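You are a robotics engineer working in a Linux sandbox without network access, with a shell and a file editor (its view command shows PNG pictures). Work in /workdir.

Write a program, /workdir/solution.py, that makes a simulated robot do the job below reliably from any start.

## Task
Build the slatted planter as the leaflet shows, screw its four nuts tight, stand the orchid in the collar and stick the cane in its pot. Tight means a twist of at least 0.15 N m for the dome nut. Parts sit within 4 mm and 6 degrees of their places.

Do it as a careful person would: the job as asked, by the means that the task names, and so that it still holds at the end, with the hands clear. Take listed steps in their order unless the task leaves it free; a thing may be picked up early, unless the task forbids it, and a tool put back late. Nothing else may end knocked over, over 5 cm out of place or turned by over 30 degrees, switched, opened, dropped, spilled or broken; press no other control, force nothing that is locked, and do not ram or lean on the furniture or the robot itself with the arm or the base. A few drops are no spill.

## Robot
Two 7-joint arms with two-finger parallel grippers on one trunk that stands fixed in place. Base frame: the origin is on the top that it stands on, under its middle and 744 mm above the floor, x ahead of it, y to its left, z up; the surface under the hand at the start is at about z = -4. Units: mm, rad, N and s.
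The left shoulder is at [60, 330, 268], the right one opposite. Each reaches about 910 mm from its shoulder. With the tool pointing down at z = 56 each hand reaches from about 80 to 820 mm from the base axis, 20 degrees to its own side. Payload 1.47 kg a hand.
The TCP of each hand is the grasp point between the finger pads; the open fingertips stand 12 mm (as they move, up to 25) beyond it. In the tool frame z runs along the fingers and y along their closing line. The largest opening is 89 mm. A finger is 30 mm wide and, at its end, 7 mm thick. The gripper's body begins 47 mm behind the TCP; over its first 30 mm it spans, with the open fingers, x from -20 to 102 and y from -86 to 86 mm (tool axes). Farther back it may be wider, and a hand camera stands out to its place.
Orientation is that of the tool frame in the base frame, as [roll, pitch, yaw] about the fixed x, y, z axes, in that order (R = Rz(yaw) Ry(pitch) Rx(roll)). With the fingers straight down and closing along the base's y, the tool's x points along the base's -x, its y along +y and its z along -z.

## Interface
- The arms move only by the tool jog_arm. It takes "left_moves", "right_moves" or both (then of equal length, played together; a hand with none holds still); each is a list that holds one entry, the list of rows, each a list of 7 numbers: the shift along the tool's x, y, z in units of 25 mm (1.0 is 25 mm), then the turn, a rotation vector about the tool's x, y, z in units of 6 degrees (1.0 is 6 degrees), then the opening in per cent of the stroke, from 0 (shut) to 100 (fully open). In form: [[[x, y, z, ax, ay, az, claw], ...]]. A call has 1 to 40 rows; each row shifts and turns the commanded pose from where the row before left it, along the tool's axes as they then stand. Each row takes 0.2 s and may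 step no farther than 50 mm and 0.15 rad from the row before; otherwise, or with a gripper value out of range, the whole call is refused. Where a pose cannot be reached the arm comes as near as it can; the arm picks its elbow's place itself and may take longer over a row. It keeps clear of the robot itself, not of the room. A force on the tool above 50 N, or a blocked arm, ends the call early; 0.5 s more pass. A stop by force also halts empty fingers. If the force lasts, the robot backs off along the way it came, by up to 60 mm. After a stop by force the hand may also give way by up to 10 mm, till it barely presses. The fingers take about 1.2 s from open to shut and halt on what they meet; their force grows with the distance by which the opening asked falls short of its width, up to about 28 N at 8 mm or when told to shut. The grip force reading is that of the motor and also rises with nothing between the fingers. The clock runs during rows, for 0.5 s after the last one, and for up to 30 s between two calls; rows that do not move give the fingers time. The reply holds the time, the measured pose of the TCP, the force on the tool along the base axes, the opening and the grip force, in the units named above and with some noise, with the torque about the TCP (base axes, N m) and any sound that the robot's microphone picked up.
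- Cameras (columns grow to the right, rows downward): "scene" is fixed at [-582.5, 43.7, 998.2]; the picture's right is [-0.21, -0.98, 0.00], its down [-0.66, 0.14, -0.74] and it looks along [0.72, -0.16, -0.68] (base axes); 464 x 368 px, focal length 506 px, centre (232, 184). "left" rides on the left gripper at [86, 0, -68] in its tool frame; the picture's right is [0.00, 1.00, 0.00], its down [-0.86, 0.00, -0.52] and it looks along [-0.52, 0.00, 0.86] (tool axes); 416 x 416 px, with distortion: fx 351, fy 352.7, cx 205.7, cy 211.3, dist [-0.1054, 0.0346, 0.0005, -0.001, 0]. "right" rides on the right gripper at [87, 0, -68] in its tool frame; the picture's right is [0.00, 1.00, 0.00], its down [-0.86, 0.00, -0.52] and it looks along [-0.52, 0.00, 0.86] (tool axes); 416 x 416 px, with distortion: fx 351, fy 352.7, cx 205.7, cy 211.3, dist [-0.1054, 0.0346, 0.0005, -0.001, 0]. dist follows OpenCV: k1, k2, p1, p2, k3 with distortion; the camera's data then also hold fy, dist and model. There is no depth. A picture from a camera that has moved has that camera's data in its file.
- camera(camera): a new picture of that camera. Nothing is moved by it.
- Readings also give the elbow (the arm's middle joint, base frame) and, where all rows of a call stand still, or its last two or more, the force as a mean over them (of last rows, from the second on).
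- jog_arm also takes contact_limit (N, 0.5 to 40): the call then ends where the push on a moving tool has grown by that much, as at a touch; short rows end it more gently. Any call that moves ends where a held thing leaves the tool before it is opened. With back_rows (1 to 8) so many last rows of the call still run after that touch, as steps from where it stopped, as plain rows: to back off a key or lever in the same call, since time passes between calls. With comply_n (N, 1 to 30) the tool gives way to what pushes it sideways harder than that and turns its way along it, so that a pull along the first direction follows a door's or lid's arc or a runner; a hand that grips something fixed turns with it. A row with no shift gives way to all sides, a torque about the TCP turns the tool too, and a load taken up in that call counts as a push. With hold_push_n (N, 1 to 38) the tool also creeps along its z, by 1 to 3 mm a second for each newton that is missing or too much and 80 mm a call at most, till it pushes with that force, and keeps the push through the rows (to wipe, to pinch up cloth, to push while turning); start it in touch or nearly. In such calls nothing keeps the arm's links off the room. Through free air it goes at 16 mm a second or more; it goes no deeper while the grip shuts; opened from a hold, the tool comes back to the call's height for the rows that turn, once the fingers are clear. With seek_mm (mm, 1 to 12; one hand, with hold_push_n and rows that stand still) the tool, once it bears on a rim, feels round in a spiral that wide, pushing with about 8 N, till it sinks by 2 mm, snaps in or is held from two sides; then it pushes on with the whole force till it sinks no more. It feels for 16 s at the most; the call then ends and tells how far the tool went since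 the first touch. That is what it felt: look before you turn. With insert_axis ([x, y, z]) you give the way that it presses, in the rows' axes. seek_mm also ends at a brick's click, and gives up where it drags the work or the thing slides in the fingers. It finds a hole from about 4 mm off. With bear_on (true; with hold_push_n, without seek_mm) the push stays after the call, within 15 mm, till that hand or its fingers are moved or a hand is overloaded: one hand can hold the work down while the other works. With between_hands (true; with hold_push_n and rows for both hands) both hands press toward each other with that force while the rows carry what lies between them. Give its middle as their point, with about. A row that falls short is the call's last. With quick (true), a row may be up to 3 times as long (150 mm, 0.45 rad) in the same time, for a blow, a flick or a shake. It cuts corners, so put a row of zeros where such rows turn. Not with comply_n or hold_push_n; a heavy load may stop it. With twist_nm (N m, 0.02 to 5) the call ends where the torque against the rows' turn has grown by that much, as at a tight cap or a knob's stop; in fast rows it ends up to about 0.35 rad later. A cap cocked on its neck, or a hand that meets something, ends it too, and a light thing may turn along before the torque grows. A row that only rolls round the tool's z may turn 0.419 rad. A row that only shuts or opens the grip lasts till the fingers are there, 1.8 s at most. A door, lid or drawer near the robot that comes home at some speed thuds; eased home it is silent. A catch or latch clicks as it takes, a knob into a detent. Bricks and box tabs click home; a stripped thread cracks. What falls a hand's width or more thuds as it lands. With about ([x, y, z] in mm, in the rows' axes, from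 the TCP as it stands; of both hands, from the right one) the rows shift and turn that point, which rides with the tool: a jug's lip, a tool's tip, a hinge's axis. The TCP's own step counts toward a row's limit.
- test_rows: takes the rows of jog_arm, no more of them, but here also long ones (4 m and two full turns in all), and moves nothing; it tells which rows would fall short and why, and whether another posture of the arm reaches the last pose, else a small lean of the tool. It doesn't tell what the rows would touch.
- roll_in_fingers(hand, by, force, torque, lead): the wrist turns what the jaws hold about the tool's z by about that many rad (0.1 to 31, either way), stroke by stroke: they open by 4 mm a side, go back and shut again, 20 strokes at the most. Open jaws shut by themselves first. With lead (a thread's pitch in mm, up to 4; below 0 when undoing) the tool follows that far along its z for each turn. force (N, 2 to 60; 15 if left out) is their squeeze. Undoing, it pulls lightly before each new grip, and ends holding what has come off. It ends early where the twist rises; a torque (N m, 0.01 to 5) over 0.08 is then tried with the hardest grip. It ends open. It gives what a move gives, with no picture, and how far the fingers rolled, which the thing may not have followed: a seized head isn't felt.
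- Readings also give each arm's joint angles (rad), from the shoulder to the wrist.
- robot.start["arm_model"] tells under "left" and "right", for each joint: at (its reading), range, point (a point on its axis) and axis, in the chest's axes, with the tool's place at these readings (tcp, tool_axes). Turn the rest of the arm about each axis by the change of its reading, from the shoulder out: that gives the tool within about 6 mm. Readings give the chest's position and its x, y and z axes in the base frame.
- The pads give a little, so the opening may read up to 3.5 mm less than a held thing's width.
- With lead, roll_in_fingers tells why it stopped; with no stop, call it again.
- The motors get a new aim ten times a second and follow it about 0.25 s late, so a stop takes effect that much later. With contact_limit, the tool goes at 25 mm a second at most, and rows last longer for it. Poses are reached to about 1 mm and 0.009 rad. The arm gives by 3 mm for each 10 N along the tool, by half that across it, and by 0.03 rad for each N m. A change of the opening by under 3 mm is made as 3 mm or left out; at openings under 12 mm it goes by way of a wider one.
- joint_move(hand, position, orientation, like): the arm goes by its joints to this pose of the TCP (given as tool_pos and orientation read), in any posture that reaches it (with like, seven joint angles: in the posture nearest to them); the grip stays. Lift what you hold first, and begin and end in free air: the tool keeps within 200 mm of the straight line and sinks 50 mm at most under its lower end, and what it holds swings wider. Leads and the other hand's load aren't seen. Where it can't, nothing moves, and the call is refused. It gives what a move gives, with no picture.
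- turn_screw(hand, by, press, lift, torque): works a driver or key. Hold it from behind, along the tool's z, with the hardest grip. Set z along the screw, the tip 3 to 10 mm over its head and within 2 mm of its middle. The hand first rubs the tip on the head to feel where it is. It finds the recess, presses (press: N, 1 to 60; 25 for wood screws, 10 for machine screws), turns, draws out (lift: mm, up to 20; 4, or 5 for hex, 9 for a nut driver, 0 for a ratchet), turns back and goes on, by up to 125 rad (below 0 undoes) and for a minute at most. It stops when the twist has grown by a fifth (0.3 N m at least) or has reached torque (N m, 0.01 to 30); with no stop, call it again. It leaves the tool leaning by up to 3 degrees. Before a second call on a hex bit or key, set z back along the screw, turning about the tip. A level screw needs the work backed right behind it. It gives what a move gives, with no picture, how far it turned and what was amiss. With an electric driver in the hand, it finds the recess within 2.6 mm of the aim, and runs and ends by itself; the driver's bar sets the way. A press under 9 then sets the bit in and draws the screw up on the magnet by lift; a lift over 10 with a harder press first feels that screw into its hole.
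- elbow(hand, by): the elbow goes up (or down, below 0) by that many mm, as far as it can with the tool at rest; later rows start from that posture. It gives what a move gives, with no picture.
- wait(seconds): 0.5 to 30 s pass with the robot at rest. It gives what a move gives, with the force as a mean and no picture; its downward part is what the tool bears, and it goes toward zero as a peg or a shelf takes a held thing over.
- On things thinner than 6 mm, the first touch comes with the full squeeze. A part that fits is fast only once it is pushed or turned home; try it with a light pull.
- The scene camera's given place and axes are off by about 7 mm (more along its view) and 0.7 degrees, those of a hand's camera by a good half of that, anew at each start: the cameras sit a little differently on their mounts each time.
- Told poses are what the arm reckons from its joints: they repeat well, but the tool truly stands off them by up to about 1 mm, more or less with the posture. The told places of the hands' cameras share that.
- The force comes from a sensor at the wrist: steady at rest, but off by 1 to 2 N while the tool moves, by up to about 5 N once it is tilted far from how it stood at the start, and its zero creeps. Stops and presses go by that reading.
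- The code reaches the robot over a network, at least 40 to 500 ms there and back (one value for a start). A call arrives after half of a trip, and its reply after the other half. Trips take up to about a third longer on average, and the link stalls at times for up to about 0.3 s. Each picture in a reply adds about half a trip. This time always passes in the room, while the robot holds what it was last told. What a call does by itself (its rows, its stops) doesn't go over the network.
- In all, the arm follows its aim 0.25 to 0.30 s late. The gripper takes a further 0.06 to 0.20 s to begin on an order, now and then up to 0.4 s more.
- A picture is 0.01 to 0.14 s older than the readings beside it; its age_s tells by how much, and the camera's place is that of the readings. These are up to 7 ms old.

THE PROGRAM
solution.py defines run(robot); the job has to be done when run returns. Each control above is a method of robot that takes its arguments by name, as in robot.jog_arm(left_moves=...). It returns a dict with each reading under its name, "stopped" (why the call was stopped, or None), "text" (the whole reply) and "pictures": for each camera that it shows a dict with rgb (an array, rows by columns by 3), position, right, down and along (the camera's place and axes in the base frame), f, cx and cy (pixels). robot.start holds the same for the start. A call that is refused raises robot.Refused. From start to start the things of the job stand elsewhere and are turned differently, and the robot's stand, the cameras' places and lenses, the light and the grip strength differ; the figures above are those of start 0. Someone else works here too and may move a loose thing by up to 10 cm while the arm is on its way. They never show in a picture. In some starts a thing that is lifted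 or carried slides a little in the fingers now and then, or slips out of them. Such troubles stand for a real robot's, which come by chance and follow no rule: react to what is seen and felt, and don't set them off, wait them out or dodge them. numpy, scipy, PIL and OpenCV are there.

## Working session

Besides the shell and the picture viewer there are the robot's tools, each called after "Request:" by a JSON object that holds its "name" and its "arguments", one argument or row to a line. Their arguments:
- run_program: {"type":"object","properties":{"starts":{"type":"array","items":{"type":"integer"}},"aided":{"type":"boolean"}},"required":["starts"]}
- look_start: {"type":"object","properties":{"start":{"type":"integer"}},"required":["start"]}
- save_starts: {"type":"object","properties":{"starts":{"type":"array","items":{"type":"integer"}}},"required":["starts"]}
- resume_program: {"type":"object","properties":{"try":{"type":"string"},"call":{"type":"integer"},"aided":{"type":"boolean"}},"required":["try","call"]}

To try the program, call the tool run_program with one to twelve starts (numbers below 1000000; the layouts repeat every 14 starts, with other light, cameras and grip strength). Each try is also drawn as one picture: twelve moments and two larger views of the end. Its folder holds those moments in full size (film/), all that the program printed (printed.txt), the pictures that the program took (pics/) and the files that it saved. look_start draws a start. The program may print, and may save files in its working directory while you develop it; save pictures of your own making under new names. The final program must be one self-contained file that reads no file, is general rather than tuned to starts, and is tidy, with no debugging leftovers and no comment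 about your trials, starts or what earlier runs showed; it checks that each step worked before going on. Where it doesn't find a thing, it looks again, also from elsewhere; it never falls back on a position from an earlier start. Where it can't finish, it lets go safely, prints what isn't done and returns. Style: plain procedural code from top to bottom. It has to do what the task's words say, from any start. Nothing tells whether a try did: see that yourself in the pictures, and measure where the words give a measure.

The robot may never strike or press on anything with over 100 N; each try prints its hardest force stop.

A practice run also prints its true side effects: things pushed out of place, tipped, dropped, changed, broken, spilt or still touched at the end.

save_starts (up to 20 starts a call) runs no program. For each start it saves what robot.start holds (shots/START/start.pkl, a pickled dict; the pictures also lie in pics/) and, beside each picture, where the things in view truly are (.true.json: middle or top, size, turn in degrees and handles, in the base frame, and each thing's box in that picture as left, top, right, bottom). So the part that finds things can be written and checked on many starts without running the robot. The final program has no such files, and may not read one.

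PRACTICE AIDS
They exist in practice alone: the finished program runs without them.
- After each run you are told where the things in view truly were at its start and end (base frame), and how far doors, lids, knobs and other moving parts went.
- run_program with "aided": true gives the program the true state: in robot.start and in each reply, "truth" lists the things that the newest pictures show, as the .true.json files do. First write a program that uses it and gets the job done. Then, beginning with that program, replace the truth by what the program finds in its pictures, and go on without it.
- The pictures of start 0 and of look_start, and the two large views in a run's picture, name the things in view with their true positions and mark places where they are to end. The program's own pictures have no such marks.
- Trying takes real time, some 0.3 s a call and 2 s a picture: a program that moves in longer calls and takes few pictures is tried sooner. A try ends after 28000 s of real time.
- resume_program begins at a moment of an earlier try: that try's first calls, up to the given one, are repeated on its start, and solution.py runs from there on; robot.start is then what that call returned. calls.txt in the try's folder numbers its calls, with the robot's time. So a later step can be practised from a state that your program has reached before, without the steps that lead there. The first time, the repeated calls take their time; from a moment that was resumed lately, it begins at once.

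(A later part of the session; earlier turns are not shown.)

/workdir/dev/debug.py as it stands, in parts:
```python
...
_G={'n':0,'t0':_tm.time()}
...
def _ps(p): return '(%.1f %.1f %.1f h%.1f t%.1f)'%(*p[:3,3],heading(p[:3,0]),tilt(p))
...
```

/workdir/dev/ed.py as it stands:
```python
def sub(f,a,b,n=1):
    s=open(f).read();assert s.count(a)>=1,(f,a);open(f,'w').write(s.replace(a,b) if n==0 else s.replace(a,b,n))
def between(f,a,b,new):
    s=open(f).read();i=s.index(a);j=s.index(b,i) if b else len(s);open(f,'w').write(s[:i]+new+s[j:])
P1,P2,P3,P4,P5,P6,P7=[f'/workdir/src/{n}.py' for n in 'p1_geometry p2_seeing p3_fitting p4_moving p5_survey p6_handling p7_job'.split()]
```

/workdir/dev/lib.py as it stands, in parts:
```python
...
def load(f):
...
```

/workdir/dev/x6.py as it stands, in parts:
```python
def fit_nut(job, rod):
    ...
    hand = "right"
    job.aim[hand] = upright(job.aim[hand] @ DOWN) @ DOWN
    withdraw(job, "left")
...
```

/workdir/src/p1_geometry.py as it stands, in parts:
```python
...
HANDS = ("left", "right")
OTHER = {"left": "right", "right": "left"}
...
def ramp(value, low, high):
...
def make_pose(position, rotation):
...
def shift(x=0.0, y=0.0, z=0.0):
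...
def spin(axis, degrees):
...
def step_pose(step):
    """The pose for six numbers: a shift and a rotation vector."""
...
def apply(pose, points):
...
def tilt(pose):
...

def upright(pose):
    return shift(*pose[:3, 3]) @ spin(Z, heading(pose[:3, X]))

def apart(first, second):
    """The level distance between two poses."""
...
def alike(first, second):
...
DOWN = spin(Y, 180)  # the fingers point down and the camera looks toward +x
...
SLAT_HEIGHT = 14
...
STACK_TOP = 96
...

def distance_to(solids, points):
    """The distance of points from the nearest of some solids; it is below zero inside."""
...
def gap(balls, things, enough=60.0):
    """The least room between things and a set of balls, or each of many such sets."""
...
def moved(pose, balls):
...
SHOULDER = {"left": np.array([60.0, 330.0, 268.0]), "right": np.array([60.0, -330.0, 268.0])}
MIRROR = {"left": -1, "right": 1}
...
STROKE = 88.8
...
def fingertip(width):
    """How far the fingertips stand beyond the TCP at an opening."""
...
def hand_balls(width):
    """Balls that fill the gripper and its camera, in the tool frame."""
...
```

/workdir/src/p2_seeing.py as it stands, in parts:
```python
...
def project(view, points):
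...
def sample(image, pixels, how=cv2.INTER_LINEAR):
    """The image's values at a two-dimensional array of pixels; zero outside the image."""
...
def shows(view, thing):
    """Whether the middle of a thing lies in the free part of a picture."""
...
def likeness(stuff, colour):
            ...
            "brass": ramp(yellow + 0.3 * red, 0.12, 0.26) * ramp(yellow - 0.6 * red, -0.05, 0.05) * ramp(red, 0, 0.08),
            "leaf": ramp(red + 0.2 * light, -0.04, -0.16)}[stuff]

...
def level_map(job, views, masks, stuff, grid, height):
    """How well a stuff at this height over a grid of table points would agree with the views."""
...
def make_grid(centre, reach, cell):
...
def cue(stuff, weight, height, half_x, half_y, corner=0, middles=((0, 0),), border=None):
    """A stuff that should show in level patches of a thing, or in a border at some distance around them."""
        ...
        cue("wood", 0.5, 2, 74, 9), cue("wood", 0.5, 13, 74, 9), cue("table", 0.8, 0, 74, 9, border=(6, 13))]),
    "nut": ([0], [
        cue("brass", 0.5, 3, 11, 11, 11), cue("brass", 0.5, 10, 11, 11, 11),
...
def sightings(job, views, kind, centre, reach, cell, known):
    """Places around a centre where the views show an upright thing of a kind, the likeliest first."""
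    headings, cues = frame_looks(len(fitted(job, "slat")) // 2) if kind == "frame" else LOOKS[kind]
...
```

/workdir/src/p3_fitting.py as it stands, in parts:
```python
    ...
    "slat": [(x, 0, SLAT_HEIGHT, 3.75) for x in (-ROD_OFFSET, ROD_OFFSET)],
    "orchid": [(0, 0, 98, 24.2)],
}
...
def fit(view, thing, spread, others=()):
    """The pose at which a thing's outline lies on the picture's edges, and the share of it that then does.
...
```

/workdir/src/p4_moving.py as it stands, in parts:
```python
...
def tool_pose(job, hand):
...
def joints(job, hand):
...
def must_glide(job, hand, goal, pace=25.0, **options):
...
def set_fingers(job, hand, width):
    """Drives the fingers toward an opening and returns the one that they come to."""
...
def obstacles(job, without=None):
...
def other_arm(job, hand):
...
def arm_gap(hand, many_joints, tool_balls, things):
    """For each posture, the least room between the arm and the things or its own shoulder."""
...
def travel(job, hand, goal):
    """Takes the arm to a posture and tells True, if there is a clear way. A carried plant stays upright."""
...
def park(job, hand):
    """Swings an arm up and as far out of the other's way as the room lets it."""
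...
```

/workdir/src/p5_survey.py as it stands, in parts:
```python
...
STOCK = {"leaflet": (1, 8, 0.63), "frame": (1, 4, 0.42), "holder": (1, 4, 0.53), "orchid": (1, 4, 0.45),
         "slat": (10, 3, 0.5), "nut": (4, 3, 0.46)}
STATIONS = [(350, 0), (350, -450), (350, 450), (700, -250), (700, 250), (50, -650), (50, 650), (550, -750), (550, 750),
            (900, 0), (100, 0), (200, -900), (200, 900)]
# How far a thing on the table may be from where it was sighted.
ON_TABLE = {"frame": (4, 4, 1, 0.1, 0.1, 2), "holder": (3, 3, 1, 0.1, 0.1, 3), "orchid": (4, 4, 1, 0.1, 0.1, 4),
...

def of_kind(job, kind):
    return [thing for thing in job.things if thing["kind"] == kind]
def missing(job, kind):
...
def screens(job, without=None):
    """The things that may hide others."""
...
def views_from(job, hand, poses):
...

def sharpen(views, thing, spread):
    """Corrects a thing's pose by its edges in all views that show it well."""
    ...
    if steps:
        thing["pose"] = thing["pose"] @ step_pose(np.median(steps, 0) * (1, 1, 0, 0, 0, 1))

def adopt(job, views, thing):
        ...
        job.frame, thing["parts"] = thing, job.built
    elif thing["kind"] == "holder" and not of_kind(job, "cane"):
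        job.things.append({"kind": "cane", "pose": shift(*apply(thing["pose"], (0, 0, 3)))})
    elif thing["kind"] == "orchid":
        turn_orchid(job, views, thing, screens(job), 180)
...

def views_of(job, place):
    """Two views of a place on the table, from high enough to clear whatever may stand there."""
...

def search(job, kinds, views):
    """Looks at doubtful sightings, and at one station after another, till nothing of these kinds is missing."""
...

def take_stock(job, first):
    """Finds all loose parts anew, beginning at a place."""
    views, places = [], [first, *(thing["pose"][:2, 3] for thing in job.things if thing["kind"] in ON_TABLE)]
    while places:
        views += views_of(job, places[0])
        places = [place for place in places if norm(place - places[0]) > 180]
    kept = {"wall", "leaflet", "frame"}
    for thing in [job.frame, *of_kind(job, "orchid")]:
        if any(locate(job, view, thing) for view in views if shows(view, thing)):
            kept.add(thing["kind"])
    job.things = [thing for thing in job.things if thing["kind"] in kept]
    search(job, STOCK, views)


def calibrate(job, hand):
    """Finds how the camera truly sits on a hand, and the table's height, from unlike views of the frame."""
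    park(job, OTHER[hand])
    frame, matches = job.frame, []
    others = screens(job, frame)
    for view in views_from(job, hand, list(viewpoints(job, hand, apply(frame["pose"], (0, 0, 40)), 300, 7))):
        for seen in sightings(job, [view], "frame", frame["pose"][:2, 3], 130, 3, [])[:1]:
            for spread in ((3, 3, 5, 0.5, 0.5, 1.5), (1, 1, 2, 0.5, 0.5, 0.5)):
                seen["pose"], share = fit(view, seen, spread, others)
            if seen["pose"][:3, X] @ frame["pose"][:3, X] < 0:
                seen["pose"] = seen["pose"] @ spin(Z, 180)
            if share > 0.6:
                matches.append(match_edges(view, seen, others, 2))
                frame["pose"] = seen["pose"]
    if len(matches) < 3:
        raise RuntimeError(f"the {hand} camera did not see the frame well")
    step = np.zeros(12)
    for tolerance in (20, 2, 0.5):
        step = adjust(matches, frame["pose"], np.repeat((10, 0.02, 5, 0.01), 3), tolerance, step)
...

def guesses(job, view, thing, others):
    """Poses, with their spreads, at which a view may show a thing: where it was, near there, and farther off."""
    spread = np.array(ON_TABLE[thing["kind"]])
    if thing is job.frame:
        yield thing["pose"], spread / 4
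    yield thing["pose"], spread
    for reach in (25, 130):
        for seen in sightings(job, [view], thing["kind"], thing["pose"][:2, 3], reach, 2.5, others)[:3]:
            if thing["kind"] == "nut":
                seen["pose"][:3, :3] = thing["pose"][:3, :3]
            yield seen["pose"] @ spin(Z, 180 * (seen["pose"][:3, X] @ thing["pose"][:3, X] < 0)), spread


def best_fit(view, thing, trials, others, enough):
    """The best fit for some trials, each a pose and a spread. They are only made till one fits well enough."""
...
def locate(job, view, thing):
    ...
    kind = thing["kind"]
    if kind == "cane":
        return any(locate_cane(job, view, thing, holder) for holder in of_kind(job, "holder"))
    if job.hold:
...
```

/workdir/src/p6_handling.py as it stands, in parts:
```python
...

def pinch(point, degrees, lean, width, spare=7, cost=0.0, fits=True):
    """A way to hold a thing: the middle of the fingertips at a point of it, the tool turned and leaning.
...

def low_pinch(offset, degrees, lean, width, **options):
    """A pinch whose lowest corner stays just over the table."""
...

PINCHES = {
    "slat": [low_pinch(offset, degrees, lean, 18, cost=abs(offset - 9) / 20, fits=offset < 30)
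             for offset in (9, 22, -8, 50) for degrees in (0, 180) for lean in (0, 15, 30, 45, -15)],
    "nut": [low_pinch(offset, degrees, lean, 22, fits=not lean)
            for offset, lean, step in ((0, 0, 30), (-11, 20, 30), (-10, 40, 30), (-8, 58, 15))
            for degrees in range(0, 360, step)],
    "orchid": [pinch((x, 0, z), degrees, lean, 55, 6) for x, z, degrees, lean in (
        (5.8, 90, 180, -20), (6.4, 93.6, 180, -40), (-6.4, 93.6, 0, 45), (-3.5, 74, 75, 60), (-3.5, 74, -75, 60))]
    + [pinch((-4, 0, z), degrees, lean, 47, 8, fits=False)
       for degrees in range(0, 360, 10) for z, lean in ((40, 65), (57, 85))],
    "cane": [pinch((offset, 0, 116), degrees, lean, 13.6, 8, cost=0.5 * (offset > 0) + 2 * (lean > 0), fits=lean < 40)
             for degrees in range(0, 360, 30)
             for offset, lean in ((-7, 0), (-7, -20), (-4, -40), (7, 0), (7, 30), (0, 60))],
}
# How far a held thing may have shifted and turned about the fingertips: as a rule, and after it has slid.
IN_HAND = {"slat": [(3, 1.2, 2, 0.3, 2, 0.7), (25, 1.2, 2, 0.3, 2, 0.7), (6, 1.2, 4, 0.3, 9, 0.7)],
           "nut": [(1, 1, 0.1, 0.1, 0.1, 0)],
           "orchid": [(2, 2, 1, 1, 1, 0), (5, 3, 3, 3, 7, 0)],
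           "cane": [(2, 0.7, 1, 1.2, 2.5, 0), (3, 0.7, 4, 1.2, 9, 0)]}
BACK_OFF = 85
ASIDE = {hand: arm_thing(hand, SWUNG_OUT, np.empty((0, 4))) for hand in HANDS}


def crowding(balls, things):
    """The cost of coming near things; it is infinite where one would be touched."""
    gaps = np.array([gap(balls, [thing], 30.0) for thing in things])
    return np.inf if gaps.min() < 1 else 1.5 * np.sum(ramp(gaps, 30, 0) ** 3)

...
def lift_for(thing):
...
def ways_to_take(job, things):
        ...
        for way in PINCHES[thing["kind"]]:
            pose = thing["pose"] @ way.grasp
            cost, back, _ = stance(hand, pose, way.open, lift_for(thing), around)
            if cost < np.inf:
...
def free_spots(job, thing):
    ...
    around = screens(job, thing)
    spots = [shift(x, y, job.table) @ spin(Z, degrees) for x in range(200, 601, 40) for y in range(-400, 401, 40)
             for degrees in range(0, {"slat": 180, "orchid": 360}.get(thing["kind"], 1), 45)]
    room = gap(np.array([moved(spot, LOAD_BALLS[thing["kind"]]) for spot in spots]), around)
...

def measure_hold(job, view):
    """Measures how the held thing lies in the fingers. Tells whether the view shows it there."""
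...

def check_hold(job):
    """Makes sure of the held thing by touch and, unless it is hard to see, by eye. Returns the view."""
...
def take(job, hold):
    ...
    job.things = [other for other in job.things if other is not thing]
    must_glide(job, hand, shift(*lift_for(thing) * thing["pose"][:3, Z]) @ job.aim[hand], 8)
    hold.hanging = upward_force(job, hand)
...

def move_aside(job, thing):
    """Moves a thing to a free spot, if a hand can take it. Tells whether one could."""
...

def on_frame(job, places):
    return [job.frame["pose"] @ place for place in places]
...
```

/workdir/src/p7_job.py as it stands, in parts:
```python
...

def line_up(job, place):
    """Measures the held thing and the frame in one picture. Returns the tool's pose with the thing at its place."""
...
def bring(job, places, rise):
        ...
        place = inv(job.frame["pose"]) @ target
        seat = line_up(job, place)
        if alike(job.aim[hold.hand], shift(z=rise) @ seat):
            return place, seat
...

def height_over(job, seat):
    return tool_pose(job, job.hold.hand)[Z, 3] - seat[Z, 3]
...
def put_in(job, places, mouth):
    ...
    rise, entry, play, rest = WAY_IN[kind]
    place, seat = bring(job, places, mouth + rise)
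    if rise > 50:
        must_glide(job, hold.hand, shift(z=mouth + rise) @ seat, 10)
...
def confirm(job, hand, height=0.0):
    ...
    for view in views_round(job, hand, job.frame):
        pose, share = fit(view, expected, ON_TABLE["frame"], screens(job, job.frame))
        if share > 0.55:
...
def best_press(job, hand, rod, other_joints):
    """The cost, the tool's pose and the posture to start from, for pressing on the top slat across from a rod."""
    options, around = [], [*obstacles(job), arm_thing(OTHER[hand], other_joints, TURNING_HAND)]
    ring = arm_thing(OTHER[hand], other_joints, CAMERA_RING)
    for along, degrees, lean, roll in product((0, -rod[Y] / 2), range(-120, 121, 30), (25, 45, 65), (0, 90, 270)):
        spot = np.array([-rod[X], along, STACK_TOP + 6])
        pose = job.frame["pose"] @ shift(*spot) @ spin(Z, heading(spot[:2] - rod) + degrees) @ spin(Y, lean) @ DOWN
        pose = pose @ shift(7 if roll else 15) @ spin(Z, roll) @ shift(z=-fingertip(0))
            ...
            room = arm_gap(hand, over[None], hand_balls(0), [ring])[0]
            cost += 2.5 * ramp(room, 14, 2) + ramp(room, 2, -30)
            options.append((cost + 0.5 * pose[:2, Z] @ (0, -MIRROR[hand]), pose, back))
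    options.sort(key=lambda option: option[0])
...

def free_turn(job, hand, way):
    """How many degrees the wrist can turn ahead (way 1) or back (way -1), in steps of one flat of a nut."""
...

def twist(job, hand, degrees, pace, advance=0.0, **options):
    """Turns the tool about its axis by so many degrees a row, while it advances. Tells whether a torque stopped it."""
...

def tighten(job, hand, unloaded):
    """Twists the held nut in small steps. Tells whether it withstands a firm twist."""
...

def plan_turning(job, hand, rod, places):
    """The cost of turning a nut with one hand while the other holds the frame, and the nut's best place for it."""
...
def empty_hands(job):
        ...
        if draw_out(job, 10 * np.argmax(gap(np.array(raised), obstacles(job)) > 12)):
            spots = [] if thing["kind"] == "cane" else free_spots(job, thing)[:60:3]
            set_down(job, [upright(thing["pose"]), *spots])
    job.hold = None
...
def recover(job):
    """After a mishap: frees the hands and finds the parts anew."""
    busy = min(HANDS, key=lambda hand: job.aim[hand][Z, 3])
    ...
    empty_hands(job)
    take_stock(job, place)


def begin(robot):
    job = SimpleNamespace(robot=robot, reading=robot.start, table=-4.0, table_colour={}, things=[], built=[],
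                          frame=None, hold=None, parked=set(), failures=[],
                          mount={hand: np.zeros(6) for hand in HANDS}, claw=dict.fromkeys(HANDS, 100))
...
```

```bash
cd /workdir; cp -r src src_bak6; cd dev; cat > e1.py <<'E'
from ed import *
# ---- geometry
between(P1,'def upright(pose):','def apart(','''def top_axis(pose):
    """The direction of that axis of a pose which points upward most."""
    index = np.argmax(abs(pose[Z, :3]))
    return pose[:3, index] * np.sign(pose[Z, index])


def levelled(pose):
    return make_pose(pose[:3, 3], Rotation.align_vectors([(0, 0, 1)], [top_axis(pose)])[0].as_matrix() @ pose[:3, :3])


''')
sub(P1,'''def distance_to(solids, points):''','''ON_EDGE = shift(0, 7, 9) @ spin(X, 90)
ON_SIDE = shift(-8, 0, 10.6) @ spin(Y, 90)
ON_DOME = shift(z=18) @ spin(Y, 180)
LYING = shift(-65, 0, 3.1) @ spin(Y, 88.2)
# The ways in which a thing can lie on a spot after a fall, each with the pose from which it tips the right way.
FALLS = {"slat": [(ON_EDGE, shift(0, -2, 6.2) @ spin(X, 43))],
         "nut": [(ON_DOME, shift(z=1) @ spin(Y, 4) @ ON_SIDE)]
         + [(spin(Z, degrees) @ ON_SIDE, shift(z=5.7) @ spin(Y, 30)) for degrees in range(0, 360, 30)]}


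def toppled(thing):
    return tilt(thing["pose"]) > 25


def distance_to(solids, points):''')
for P in (P5,P6,P7): sub(P,'upright(','levelled(',0)
# ---- seeing
sub(P2,'''            "leaf": ramp(red''','''            "olive": ramp(yellow, 0.15, 0.3) * ramp(red, 0.2, 0.1),
            "leaf": ramp(red''')
sub(P2,'''    "nut": ([0], [''','''    "cane": (range(0, 360, 2), [
        cue("olive", 0.7, 5, 65, 3), cue("olive", 0.3, 7, 7, 6.8, middles=[(58, 0)]),
        cue("table", 0.3, 0, 65, 7, border=(3, 10))]),
    "nut": ([0], [''')
sub(P2,'''show an upright thing of a kind''','''show a thing of a kind on the table''')
sub(P3,'''    "orchid": [(0, 0, 98, 24.2)],''','''    "nut": [(0, 0, 0, 3.2)],
    "orchid": [(0, 0, 98, 24.2)],''')
# ---- survey
sub(P5,'''"slat": (10, 3, 0.5), "nut": (4, 3, 0.46)}''','''"slat": (10, 3, 0.5), "nut": (4, 3, 0.46), "cane": (1, 3, 0.55)}''')
between(P5,'# How far a thing on the table may be','def of_kind','''# How far a thing on the table may be from where it was sighted, in mm and in degrees.
ON_TABLE = {"frame": (4, 2), "holder": (3, 3), "orchid": (4, 4), "slat": (2.5, 2), "nut": (2.5, 10), "cane": (3, 2)}


def leeway(thing):
    """The spread of a sighted thing's pose, along and about its own axes."""
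    (along, about), up = ON_TABLE[thing["kind"]], abs(thing["pose"][Z, :3])
    return np.r_[along + (1 - along) * up, (0.1 + about * up) * (1, 1, thing["kind"] not in ("nut", "cane"))]


''')
sub(P5,'''        thing["pose"] = thing["pose"] @ step_pose(np.median(steps, 0) * (1, 1, 0, 0, 0, 1))''','''        up = np.round(abs(thing["pose"][Z, :3]))
        thing["pose"] = thing["pose"] @ step_pose(np.median(steps, 0) * np.r_[1 - up, up])''')
sub(P5,'''    elif thing["kind"] == "holder" and not of_kind(job, "cane"):
        job.things.append({"kind": "cane", "pose": shift(*apply(thing["pose"], (0, 0, 3)))})
''','''    elif thing["kind"] == "holder" and (not job.cane_drawn or holds_cane(job, views, thing)):
        job.things.append({"kind": "cane", "pose": shift(*apply(thing["pose"], (0, 0, 3)))})
    elif thing["kind"] == "cane":
        thing["pose"] = thing["pose"] @ LYING
''')
sub(P5,'''def sharpen(views''','''def holds_cane(job, views, holder):
    grid, masks = make_grid(holder["pose"][:2, 3], 10, 1), [view.free for view in views]
    return np.mean([level_map(job, views, masks, "olive", grid, height).max() for height in range(50, 130, 10)]) > 0.5


def sharpen(views''')
between(P5,'def views_of(job, place):','def search(','''def views_of(job, place, distance=480, count=2, leans=(-12, 12)):
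    """Some views of a place on the table; as a rule from high enough to clear whatever may stand there."""
    for hand in sorted(HANDS, key=lambda each: abs(norm(place - SHOULDER[each][:2]) - 500)):
        park(job, OTHER[hand])
        set_fingers(job, hand, STROKE)
        views = list(views_from(job, hand, viewpoints(job, hand, (*place, job.table), distance, count, leans)))
        if views:
            return views
    return []


''')
between(P5,'def take_stock(','def calibrate(','''def take_stock(job, first):
    """Finds all loose parts anew, beginning at a place. Those that turn up somewhere else may have fallen."""
    views, places = [], [first, *(thing["pose"][:2, 3] for thing in job.things if thing["kind"] in ON_TABLE)]
    while places:
        views += views_of(job, places[0])
        places = [place for place in places if norm(place - places[0]) > 180]
    kept, steady = {"wall", "leaflet", "frame"}, [thing for thing in job.things if not thing.get("fallen")]
    for thing in [job.frame, *of_kind(job, "orchid")]:
        if any(locate(job, view, thing) for view in views if shows(view, thing)):
            kept.add(thing["kind"])
    job.things = [thing for thing in job.things if thing["kind"] in kept]
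    search(job, STOCK, views)
    for thing in of_kind(job, "slat") + of_kind(job, "nut"):
        thing["fallen"] = all(apart(thing["pose"], other["pose"]) > 12 for other in steady)


def examine(job, thing):
    """Looks from several sides at how a thing lies. If it has toppled, returns the pose from which it tips back."""
    views, others = views_of(job, thing["pose"][:2, 3], 230, 4, (-12, 0)), screens(job, thing)
    best = 0.5, thing["pose"], None
    for seen in sightings(job, views, thing["kind"], thing["pose"][:2, 3], 50, 1.5, others)[:1]:
        for lying, tipping in [(shift(), None), *FALLS[thing["kind"]]]:
            trial = dict(thing, pose=seen["pose"] @ lying)
            sharpen(views, trial, leeway(trial))
            share = np.mean([fit(view, trial, leeway(trial) / 12, others)[1] for view in views])
            if share > best[0]:
                best = share, trial["pose"], tipping
    _, thing["pose"], tipping = best
    return tipping


''')
between(P5,'def guesses(','def best_fit(','''def guesses(job, view, thing, others):
    """Poses, with their spreads, at which a view may show a thing: where it was, near there, and farther off."""
    spread = leeway(thing)
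    if thing is job.frame:
        yield thing["pose"], spread / 4
    yield thing["pose"], spread
    for reach in () if toppled(thing) else (25, 130):
        for seen in sightings(job, [view], thing["kind"], thing["pose"][:2, 3], reach, 2.5, others)[:3]:
            if thing["kind"] == "nut":
                seen["pose"][:3, :3] = thing["pose"][:3, :3]
            yield seen["pose"] @ spin(Z, 180 * (seen["pose"][:3, X] @ thing["pose"][:3, X] < 0)), spread


''')
sub(P5,'''    if kind == "cane":
        return any(locate_cane''','''    if kind == "cane" and not toppled(thing):
        return any(locate_cane''')
# ---- handling
between(P6,'def pinch(','def low_pinch(','''def pinch(point, degrees, lean, width, spare=7, cost=0.0, fits=True, lying=np.eye(4)):
    """A way to hold a thing as it lies: the middle of the fingertips at a point, the tool turned and leaning.

    Some only serve to move the thing on the table, not to fit it.
    """
    pivot = inv(lying) @ spin(Z, degrees) @ shift(*point)
    return SimpleNamespace(pivot=pivot, grasp=pivot @ spin(Y, lean) @ DOWN @ shift(z=-fingertip(width)), width=width,
                           open=width + 2 * spare, cost=cost + abs(lean) / 25, fits=fits)


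''')
between(P6,'PINCHES = {','BACK_OFF = 85','''PINCHES = {
    "slat": [low_pinch(offset, degrees, lean, 18, cost=abs(offset - 9) / 20, fits=offset < 30)
             for offset in (9, 22, -8, 50) for degrees in (0, 180) for lean in (0, 15, 30, 45, -15)]
    + [pinch((offset, 0, 11.5), degrees, lean, 14, 3.5, fits=False, lying=ON_EDGE)
       for offset in (0, 25) for degrees in (0, 180) for lean in (0, 15)],
    "nut": [low_pinch(offset, degrees, lean, 22, fits=not lean)
            for offset, lean, step in ((0, 0, 30), (-11, 20, 30), (-10, 40, 30), (-8, 58, 15))
            for degrees in range(0, 360, step)]
    + [pinch((offset, 0, z), degrees, lean, 22, fits=False, lying=ON_SIDE) for offset, z, degrees, lean in (
        (-4, 10.6, 0, 33), (-5, 12.5, 0, 42), (-3, 9, 0, 22), (4, 9.5, 180, -27), (4, 9, 180, -15))]
    + [pinch((-3, 0, 14), degrees, 52, 22, fits=False, lying=ON_DOME) for degrees in range(0, 360, 30)],
    "orchid": [pinch((x, 0, z), degrees, lean, 55, 6) for x, z, degrees, lean in (
        (5.8, 90, 180, -20), (6.4, 93.6, 180, -40), (-6.4, 93.6, 0, 45), (-3.5, 74, 75, 60), (-3.5, 74, -75, 60))]
    + [pinch((-4, 0, z), degrees, lean, 47, 8, fits=False)
       for degrees in range(0, 360, 10) for z, lean in ((40, 65), (57, 85))],
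    "cane": [pinch((offset, 0, 116), degrees, lean, 13.6, 8, cost=0.5 * (offset > 0) + 2 * (lean > 0), fits=lean < 40)
             for degrees in range(0, 360, 30)
             for offset, lean in ((-7, 0), (-7, -20), (-4, -40), (7, 0), (7, 30), (0, 60))]
    + [pinch((offset, 0, 2.2 + 15 * np.sin(np.radians(abs(lean)))), degrees, lean, 13.6, 8, lying=LYING)
       for offset, degrees, lean in ((51, 0, 50), (49, 0, 35), (-49, 180, -30), (-49, 180, -15))],
}
# How far a held thing may have shifted and turned about the fingertips: as a rule, and after it has slid.
IN_HAND = {"slat": [(3, 1.2, 2, 0.3, 2, 0.7), (25, 1.2, 2, 0.3, 2, 0.7), (6, 1.2, 4, 0.3, 9, 0.7)],
           "nut": [(1, 1, 0.1, 0.1, 0.1, 0)],
           "orchid": [(2, 2, 1, 1, 1, 0), (5, 3, 3, 3, 7, 0)],
           "cane": [(1, 0.7, 1, 1.2, 0.4, 1.2)]}
''')
sub(P6,'''            pose = thing["pose"] @ way.grasp
            cost, back, _ = stance(''','''            if tilt(thing["pose"] @ way.pivot) > 25:
                continue
            pose = thing["pose"] @ way.grasp
            cost, back, _ = stance(''')
between(P6,'def measure_hold(','def check_hold(','''def pitch_cane(view, pivot):
    """The pose of a held cane's pivot, pitched so that the cane ends where its colour does."""
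    poses = [pivot["pose"] @ spin(Y, degrees) for degrees in np.arange(-16, 16, 0.25)]
    hue = sample(view.colour, project(view, [[(pose @ pivot["parts"][0][1])[:3, 3] for pose in poses]]))[0, :, 1:]
    unlike = ramp(norm(hue - np.median(hue[:12], 0), axis=1), 0.15, 0.4)
    return poses[np.argmax(np.cumsum(0.5 - unlike))] @ spin(Y, -1.2)


def measure_hold(job, view):
    """Measures how the held thing lies in the fingers. Tells whether the view shows it there."""
    hold, thing = job.hold, held_thing(job)
    pivot = {"kind": "pivot", "pose": thing["pose"] @ hold.way.pivot, "parts": [(thing["kind"], inv(hold.way.pivot))]}
    trials = [(pivot["pose"], spread) for spread in IN_HAND[thing["kind"]]]
    if thing["kind"] == "cane":
        if gap(moved(thing["pose"], np.zeros((1, 4))), obstacles(job)) < 0:
            return False
        pivot["pose"] = fit(view, pivot, trials[0][1])[0]
        trials.insert(0, (pitch_cane(view, pivot), trials[0][1]))
    pose, share = best_fit(view, pivot, trials, [job.frame], 0.92)
    if share > 0.55:
        hold.grasp = hold.way.pivot @ inv(pose) @ tool_pose(job, hold.hand)
    return share > 0.55


''')
sub(P6,'''    must_glide(job, hand, shift(*lift_for(thing) * thing["pose"][:3, Z]) @ job.aim[hand], 8)''','''    job.cane_drawn |= thing["kind"] == "cane"
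    must_glide(job, hand, shift(*lift_for(thing) * top_axis(thing["pose"])) @ job.aim[hand], 8)''')
E
python3 e1.py; python3 -c "import scipy;print(scipy.__version__)"; cat dry.py | head -80
```

```text
1.16.1
# offline kinematic dry run: python3 dry.py LAYOUT[:seed] ...
import lib,traceback
from lib import *
G=vars(lib)
L=pickle.load(open('layouts.pkl','rb'))
class Ref(Exception): pass
S=SimpleNamespace()
def read():
    r={'stopped':None}
    for h in HANDS:
        p=posture_pose(h,S.q[h]);r[h+'_tool_pos']=p[:3,3];r[h+'_orientation']=Rotation.from_matrix(p[:3,:3]).as_euler('xyz')
        r[h+'_joint angles']=S.q[h];r[h+'_width']=S.w[h];S.f+=7;r[h+'_ft_force']=[0,0,S.f]
    return r
class Bot:
    Refused=Ref
    def joint_move(s,hand,like,**k): S.q[hand]=np.array(like);S.moves+=1;return read()
def jog_(job,hand,step,count,**o):
    n=int(norm(step[:3])/15+norm(step[3:])/.2)+1;q=S.q[hand].copy();W=np.array([1,1,1,300,300,300])
    for i in list(range(1,n+1))+[n,n]:
        g=job.aim[hand]@step_pose(step*i/n);p=posture_pose(hand,q)
        J=np.array([step_between(p,posture_pose(hand,q+e*1e-4))*W/1e-4 for e in np.eye(7)]).T;e=step_between(p,g)*W
        q=np.clip(q+J.T@np.linalg.solve(J@J.T+25*np.eye(6),e),JOINT_LOW,JOINT_HIGH)
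    if norm(e)>3: S.log.append('q%s'%q);return 'the arm fell short'
    S.q[hand]=q;job.aim[hand]=job.aim[hand]@step_pose(step);job.reading=read()
def fingers_(job,hand,w):
    S.w[hand]=w if w or job.hold and job.hold.hand!=hand else S.grip;job.reading=read();return S.w[hand]
_take=take
def take_(job,hold):
    S.grip=hold.way.width;S.log.append('%s%.1f/%d'%(hold.hand[0],hold.cost,tilt(hold.way.grasp@DOWN)) if hold.cost>3 else hold.hand[0]);return _take(job,hold)
def line_(job,place,*a): S.seat=job.frame['pose']@place@job.hold.grasp;return S.seat
_bp=best_press
def screw_(job,*a): S.log.append('t%d p%.1f'%(sum(free_turn(job,job.hold.hand,w) for w in(-1,1)),S.pc))
def bp_(*a): r=_bp(*a);S.pc=r[0];return r
G.update(jog=jog_,set_fingers=fingers_,take=take_,relocate=lambda *a:True,check_hold=lambda *a:True,support=lambda j:0,line_up=line_,screw_down=screw_,best_press=bp_,
  bear_down=lambda job,d,f=0:G['must_glide'](job,job.hold.hand,shift(z=2.5-d)@job.aim[job.hold.hand]),take_stock=lambda *a,**k:None,confirm=lambda *a,**k:True)
for a in sys.argv[1:]:
    s,*seed=map(int,a.split(':'));things,st=pickle.loads(pickle.dumps(L[s]))
    if s==4:
        for t in things:
            if t['kind'] in('cane','holder'): t['pose'][:2,3]=(874,201)
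        P=[t for t in things if t.get('pale')];min(P,key=lambda t:t['score'])['pale']=False
    if seed:
        rng=np.random.default_rng(seed[0]*100+s)
        for t in rng.permutation([t for t in things if t['kind'] in('slat','nut','orchid','frame','holder')]):
            for _ in range(20):
                p=shift(*rng.uniform(-70,70,2))@t['pose']@spin(Z,rng.uniform(-180,180))
                B=LOAD_BALLS.get(t['kind'],np.array([(x,y,20,20.) for x in(-1,0,1) for y in(-1,0,1)])*([56,56,1,1] if t['kind']=='frame' else [15,15,1,1]))
                if gap(moved(p,B),[u for u in things if u is not t and u['kind']!='cane']+[dict(kind='trunk',pose=shift())])>15:
                    t['pose']=p
                    if t['kind']=='holder': [u for u in things if u['kind']=='cane'][0]['pose'][:2,3]=p[:2,3]
                    break
    S.q={h:np.array(st[h+'_joint angles']) for h in HANDS};S.w=dict.fromkeys(HANDS,88.8);S.f=0;S.moves=0
    bot=Bot();bot.start=read();job=begin(bot);job.things=things;job.frame=of_kind(job,'frame')[0];job.built=job.frame['parts']
    out=[];T0=time.time()
    for name,step,args in list_steps()[1:]:
        S.log=[];t0=time.time();m=S.moves
        try: step(job,*args)
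        except RuntimeError as e: pickle.dump({k:v for k,v in vars(job).items() if k!='robot'},open(f'/tmp/fail{s}.pkl','wb'));S.tb=sys.exc_info()[2];out.append('FAIL %s: %s %s'%(name,e,S.log));break
        out.append(('' if 'slat' in name else '| ')+'>'.join(S.log))
    print(a,' '.join(out),'total %.0fs'%(time.time()-T0),flush=True)
```

```bash
cd /workdir/dev; cat > e2.py <<'E'
from ed import *
between(P1,'LYING = shift','def toppled','''LYING = shift(-65, 0, 6.6) @ spin(Y, 90)
# The ways in which a thing can lie on a spot after a fall, each with the poses from which it tips the right way.
FALLS = {"slat": [([ON_EDGE], [spin(Z, degrees) @ shift(0, -2, 6.2) @ spin(X, 43) for degrees in (0, 180)])],
         "nut": [([spin(Z, degrees) @ ON_SIDE for degrees in range(0, 360, 30)],
                  [spin(Z, degrees) @ shift(z=5.7) @ spin(Y, 30) for degrees in range(0, 360, 90)]),
                 ([ON_DOME], [spin(Z, degrees) @ shift(z=1) @ spin(Y, 4) @ ON_SIDE @ spin(Z, roll)
                              for degrees in range(0, 360, 90) for roll in range(0, 360, 30)])]}


''')
between(P6,'''    "cane": [pinch((offset, 0, 116)''','# How far a held','''    "cane": [pinch((offset, 0, 116), degrees, lean, 13.6, 8, cost=0.5 * (offset > 0) + 2 * (lean > 0))
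             for degrees in range(0, 360, 30) for offset, lean in ((-7, 0), (-7, -20), (-4, -36), (7, 0), (7, 30))]
    + [pinch((offset, 0, z), degrees, lean, 13.6, 8, fits=lean > 0, lying=LYING)
       for offset, z, degrees, lean in ((51, 14.5, 0, 54), (58, 2.5, 0, 0), (-58, 2.5, 180, 0))],
}
''')
sub(P6,'''        if gap(moved(thing["pose"], np.zeros((1, 4))), obstacles(job)) < 0:
            return False''','''        if not hold.way.fits or gap(moved(thing["pose"], np.zeros((1, 4))), obstacles(job)) < 0:
            return False  # its tip is out of sight''')
sub(P6,'''    spots = [shift(x, y, job.table) @ spin(Z, degrees) for x in range(200, 601, 40) for y in range(-400, 401, 40)
             for degrees in range(0, {"slat": 180, "orchid": 360}.get(thing["kind"], 1), 45)]''','''    spots = [shift(x, y, job.table) @ spin(Z, degrees) @ (LYING if thing["kind"] == "cane" else shift())
             for x in range(200, 601, 40) for y in range(-400, 401, 40)
             for degrees in range(0, {"slat": 180, "nut": 1}.get(thing["kind"], 360), 45)]''')
between(P6,'def move_aside(','def on_frame(','''def move_aside(job, thing, attitudes=(np.eye(4),)):
    """Moves a thing to a free spot and leaves it in one of some poses on that. Tells whether a hand could."""
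    for _ in range(3):
        spots = [spot @ attitude for spot in free_spots(job, thing)[:60:3] for attitude in attitudes][:200]
        hold = best_hold(job, ways_to_take(job, [thing]), [shift(z=4) @ spot for spot in spots], 41)[1]
        if not hold:
            break
        if take(job, hold):
            set_down(job, spots)
            return True
    return False


def stand_up(job, thing):
    """Tips a thing that may have toppled, till it stands the right way up."""
    for _ in range(4):
        tipping = examine(job, thing)
        if not tipping or not move_aside(job, thing, tipping):
            return


''')
between(P5,'def examine(','def calibrate(','''def examine(job, thing):
    """Looks from several sides at how a thing lies. If it has toppled, returns the poses from which it tips back."""
    views, others = views_of(job, thing["pose"][:2, 3], 230, 4, (-12, 0)), screens(job, thing)
    best = 0.5, thing["pose"], []
    for seen in sightings(job, views, thing["kind"], thing["pose"][:2, 3], 50, 1.5, others)[:1]:
        for attitudes, tipping in [([shift()], []), *FALLS[thing["kind"]]]:
            for trial in (dict(thing, pose=seen["pose"] @ attitude) for attitude in attitudes):
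                sharpen(views, trial, leeway(trial))
                share = np.mean([fit(view, trial, leeway(trial) / 12, others)[1] for view in views])
                if share > best[0]:
                    best = share, trial["pose"], tipping
    _, thing["pose"], tipping = best
    return tipping


''')
between(P7,'def line_up(','def height_over(','''def line_up(job):
    """Measures the held thing and the frame in one picture. Tells whether it shows the frame."""
    return locate(job, check_hold(job), job.frame)


def seat_for(job, place):
    """The tool's pose with the held thing at a place on the frame."""
    return job.frame["pose"] @ place @ job.hold.grasp


def bring(job, places, rise):
    """Takes the held thing over the easiest of some places, and returns that place."""
    hold = job.hold
    for count in range(4):
        planned = make_hold(hold.thing, hold.hand, hold.way) if alike(hold.grasp, hold.way.grasp) else hold
        cost, target, over = best_place(job, planned, on_frame(job, places), rise, {})
        if cost == np.inf or not travel(job, hold.hand, over):
            break
        place = inv(job.frame["pose"]) @ target
        if not line_up(job) and not count:
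            relocate(job, hold.hand, job.frame)
        if alike(job.aim[hold.hand], shift(z=rise) @ seat_for(job, place)):
            return place
    raise RuntimeError(f"the {hold.thing['kind']} cannot be brought to its place")


''')
sub(P7,'''    place, seat = bring(job, places, mouth + rise)
''','''    place = bring(job, places, mouth + rise)
    seat = seat_for(job, place)
''')
sub(P7,'''            seat = line_up(job, place)
''','''            line_up(job)
            seat = seat_for(job, place)
''')
sub(P7,'fit(view, expected, ON_TABLE["frame"],','fit(view, expected, leeway(expected),')
sub(P7,'''for pressing on the top slat across from a rod."""''','''for pressing on the stack away from a rod."""''')
sub(P7,'''    for along, degrees, lean, roll in product((0, -rod[Y] / 2), range(-120, 121, 30), (25, 45, 65), (0, 90, 270)):
        spot = np.array([-rod[X], along, STACK_TOP + 6])
''','''    x, y = rod
    spots = np.array([(-x, 0, 6), (-x, -y / 2, 6), (x, -y / 2, 6), (0, -y, 6 - SLAT_HEIGHT)]) + (0, 0, STACK_TOP)
    for spot, degrees, lean, roll in product(spots, range(-120, 121, 30), (25, 45, 65), (0, 90, 270)):
''')
sub(P7,'''ramp(room, 14, 2) + ramp(room, 2, -30)
''','''ramp(room, 14, 2) + ramp(room, 2, -30) + 0.5 * (spot[X] != -x)
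''')
between(P7,'def free_turn(','def twist(','''def wrist(job, hand):
    return MIRROR[hand] * np.degrees(joints(job, hand)[6])


def wrist_limit(job, hand, way):
    """The angle to which the wrist can turn ahead (way 1) or back (way -1)."""
    steps = way * np.arange(15, 330, 15)
    many = joints(job, hand) + np.outer(MIRROR[hand] * np.radians(np.r_[0, steps]), np.eye(7)[6])
    room = arm_gap(hand, many, hand_balls(36), [*screens(job, job.frame), other_arm(job, hand)])
    free = (way * (wrist(job, hand) + steps) < 155) & (room[1:] > min(2, room[0] - 1))
    return wrist(job, hand) + way * 15 * np.cumprod(free).sum()


''')
between(P7,'def tighten(','def plan_turning(','''def tighten(job, hand, degrees, unloaded):
    """Twists the held nut in small steps, by so many degrees at most. Tells whether it withstands a firm twist."""
    for _ in range(int(degrees / 3)):
        twist(job, hand, 3, 1.6)
        if job.reading[hand + "_moment"][Z] - unloaded > TIGHT:
            return True
    return False


def screw_down(job, seat):
    """Turns the held nut down its rod, stroke by stroke, and tightens it from a fresh grip."""
    hand, turned = job.hold.hand, 0
    first, last = (wrist_limit(job, hand, way) for way in (-1, 1))
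    while turned < 12 * 360 and last - first > 40:
        ahead = last - wrist(job, hand)
        turned += max(ahead, 50)
        advance = min(PITCH * ahead / 360, height_over(job, seat) + 1)
        snug = twist(job, hand, ahead, 20, advance, twist_nm=0.1)
        set_fingers(job, hand, job.hold.way.open)
        twist(job, hand, max(first - wrist(job, hand), -60 if snug else -360), 23)
        unloaded = job.reading[hand + "_moment"][Z]
        if set_fingers(job, hand, 0) < 15:
            break
        if snug and tighten(job, hand, min(last - wrist(job, hand), 60), unloaded):
            return
    raise RuntimeError("the nut does not get tight")


''')
sub(P7,'''            spots = [] if thing["kind"] == "cane" else free_spots(job, thing)[:60:3]
            set_down(job, [levelled(thing["pose"]), *spots])''','''            set_down(job, [levelled(thing["pose"]), *free_spots(job, thing)[:60:3]])''')
sub(P7,'''    """After a mishap: frees the hands and finds the parts anew."""''','''    """After a mishap: frees the hands, finds the parts anew and stands up those that have toppled."""''')
sub(P7,'''    take_stock(job, place)
''','''    take_stock(job, place)
    for thing in [thing for thing in job.things if thing.get("fallen")]:
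        stand_up(job, thing)
''')
sub(P7,'frame=None, hold=None, parked=set(), failures=[],','frame=None, hold=None, cane_drawn=False, parked=set(), failures=[],')
E
python3 e2.py; sed -i "s/^def line_.*/def line_(job): return True/; s/sum(free_turn(job,job.hold.hand,w) for w in(-1,1))/sum(w*wrist_limit(job,job.hold.hand,w) for w in(-1,1))/" dry.py
cat > t63.py <<'E'
from lib import *
st,n=pickle.load(open('/workdir/runs/023_start44/state05.pkl','rb'));job=SimpleNamespace(**st)
rng=np.random.default_rng(0)
for kind,att,tip in [('slat',ON_EDGE,FALLS['slat'][0][1]),('nut',ON_SIDE,FALLS['nut'][0][1]),('nut',ON_DOME,FALLS['nut'][1][1]),('cane',LYING,None)]:
    tab=[dict(kind='table',pose=shift())]
    for w in PINCHES[kind]:
        if tilt(att@w.pivot)<1: print(kind,'lean %d'%tilt(att@w.grasp@DOWN),'pick gap %.1f'%gap(moved(att@w.grasp,hand_balls(w.open)),tab),'release gap %.1f'%max(gap(moved(t@w.grasp,hand_balls(w.open)),tab) for t in tip or [shift()]))
        if att is ON_DOME and tilt(att@w.pivot)<1: break
    for t in (of_kind(job,kind) if kind!='cane' else of_kind(job,'slat'))[:4]:
        old=dict(t);t['kind']=kind;t['pose']=t['pose']@spin(Z,rng.uniform(0,360)*(kind=='nut'))@att;t0=time.time()
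        H=ways_to_take(job,[t])
        if tip: spots=[shift(z=4)@s@a for s in free_spots(job,t)[:60:3] for a in tip][:200]
        else: spots=on_frame(job,[shift(z=90)@spin(Z,d) for d in range(0,360,30)])
        print('   ',t['pose'][:2,3],len(H),round(best_hold(job,H,spots,41)[0],2),'%.1fs'%(time.time()-t0));t.update(old)
E
python3 t63.py; python3 t62.py | grep -E "^   (left|right)" | sed 's/\[.*\]//'
```

```text
slat lean 0 pick gap 10.8 release gap 1.1
slat lean 14 pick gap 7.5 release gap -1.2
slat lean 0 pick gap 10.8 release gap 1.1
slat lean 14 pick gap 7.5 release gap -1.2
slat lean 0 pick gap 10.8 release gap 1.1
slat lean 14 pick gap 7.5 release gap -1.2
slat lean 0 pick gap 10.8 release gap 1.1
slat lean 14 pick gap 7.5 release gap -1.2
    [325.  61.] 16 1.94 1.7s
    [246.27  18.96] 12 1.51 1.1s
    [321.63 120.99] 16 1.43 1.7s
    [ 557.9  -438.91] 6 1.83 0.4s
nut lean 32 pick gap 3.2 release gap 3.1
nut lean 41 pick gap 3.2 release gap 5.2
nut lean 21 pick gap 4.1 release gap 0.8
nut lean 27 pick gap 3.4 release gap 1.2
nut lean 14 pick gap 5.7 release gap -1.5
    [543.9  127.38] 2 3.57 0.8s
    [357.17  16.17] 10 3.87 4.2s
    [265.27 313.97] 5 4.69 0.4s
    [ 371.03 -124.07] 0 inf 0.0s
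nut lean 51 pick gap 2.7 release gap 1.3
    [547. 120.] 10 4.22 1.0s
    [364.  12.] 6 5.41 1.1s
    [259. 309.] 11 4.52 1.1s
    [ 370. -132.] 6 4.71 1.1s
cane lean 53 pick gap 2.6 release gap 60.0
cane lean 0 pick gap 2.1 release gap 11.0
cane lean 0 pick gap 2.1 release gap 60.0
    [260.  54.] 4 2.29 0.2s
    [182.36   5.21] 2 5.26 0.1s
    [257.09 110.6 ] 5 1.78 0.3s
    [ 623.2  -442.17] 1 3.53 0.1s
   left inf None inf
   right 0.97  1.42
   left inf None inf
   right 2.89  3.33
   left 0.81  1.54
   right 0.85  inf
   left inf None inf
   right 2.34  7.2
```

```bash
cd /workdir/dev; cat > e3.py <<'E'
from ed import *
sub(P1,'shift(0, -2, 6.2)','shift(0, -2, 9.5)')
sub(P1,'shift(z=5.7)','shift(z=8.7)')
sub(P1,'shift(z=1) @ spin(Y, 4)','shift(z=3) @ spin(Y, 4)')
sub(P6,'(4, 9, 180, -15))]','(4, 9, 180, -15), (3, 8, 180, 0))]')
E
python3 e3.py; python3 t63.py | grep -A5 "nut lean 0"; cat > x7.py <<'E'
def _truth(job,tag):
    print(tag,[(t['name'][-4:],t['centre'],t['yaw'],t['tilt']) for t in job.robot.wait(seconds=1).get('truth',[]) if t['tilt']>5])
def sabotage(job):
    rng=np.random.default_rng(int(abs(job.table)*1000))
    todo=list(rng.permutation(of_kind(job,'slat'))[:2])+of_kind(job,'nut')[:3]+of_kind(job,'cane')
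    dropped=[]
    for k,thing in enumerate(todo):
        kind=thing['kind']
        if kind=='slat': att=shift(z=35)@spin(X,70) if k==0 else shift(z=120)@spin(X,25)
        elif kind=='nut': att=[shift(z=35)@spin(Y,75),shift(z=85)@spin(Y,125),shift(z=110)@spin(Y,30)][k-2]
        else: att=shift(z=20)@spin(Y,25)
        job.things+=dropped
        spots=[s@(inv(LYING) if kind=='cane' else shift())@spin(Z,d)@att for s in free_spots(job,thing)[:30:3] for d in (0,90,180,270)]
        hold=best_hold(job,[h for h in ways_to_take(job,[thing]) if h.way.fits][:12],spots,10)[1]
        try:
            if hold and take(job,hold):
                c,spot,over=best_place(job,hold,spots,10,{})
                if c<np.inf: travel(job,hold.hand,over)
                let_go(job);dropped.append(dict(kind='holder',pose=shift(*spot[:2,3],job.table)))
                print('DROPPED',kind,spot[:2,3])
        except RuntimeError as e: print('SABOTAGE',e);job.hold=None
        job.things=[t for t in job.things if not any(t is d for d in dropped)]
    _truth(job,'FALLEN')
def mend(job):
    recover(job);_truth(job,'AFTER');print('STOCK',{k:missing(job,k) for k in STOCK})
_examine=examine
def examine(job,thing):
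    print('EXAMINE',thing['kind'],thing['pose'][:2,3]);r=_examine(job,thing);print('VERDICT',thing['kind'],_ps(thing['pose']),[(t['centre'],t['yaw'],t['tilt']) for t in _G['truth'] if norm(np.array(t['centre'][:2])-thing['pose'][:2,3])<20]);return r
def list_steps():
    return [("finding the parts", survey, ()),("sabotage",sabotage,()),("mend",mend,()),("the orchid", stand_orchid, ()), ("the cane", stick_cane, ())]
E
cd ..; python3 dev/build.py dev extra=dev/x7.py; cd dev; (timeout 500 python3 dry.py 4 6 & timeout 500 python3 dry.py 8 1 & wait) 2>&1 | cut -c1-260
```

```text
nut lean 0 pick gap 8.0 release gap -0.9
    [543.9  127.38] 4 2.3 0.7s
    [357.17  16.17] 12 3.33 2.8s
    [265.27 313.97] 7 4.35 1.1s
    [ 371.03 -124.07] 2 2.53 0.8s
nut lean 51 pick gap 2.7 release gap 3.3
1982 lines
4 l l l l l l l r3.2/44 r r3.3/14 | r>t300 p0.5 | r>t300 p0.5 | l>t300 p0.5 | l4.5/0>t285 p0.5 | l4.3/64>l | l total 54s
8 r r r r r l l r4.0/29 l r | r>t300 p0.7 | r>t300 p0.6 | l>t300 p1.2 | l>t300 p3.5 | r | r total 61s
6 l r r r r r r r4.4/44>r4.0/29 l l4.8/29>r | r>t285 p0.4 | r>t105 p0.4 | l>t300 p0.7 | r4.5/0>t195 p5.0 | r | r total 75s
1 l l r r r r l r3.5/0 r l | r>t300 p0.5 | r>t300 p0.8 | l4.9/0>t300 p1.2 | r3.0/39>l>t300 p0.9 | r | r total 71s
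```

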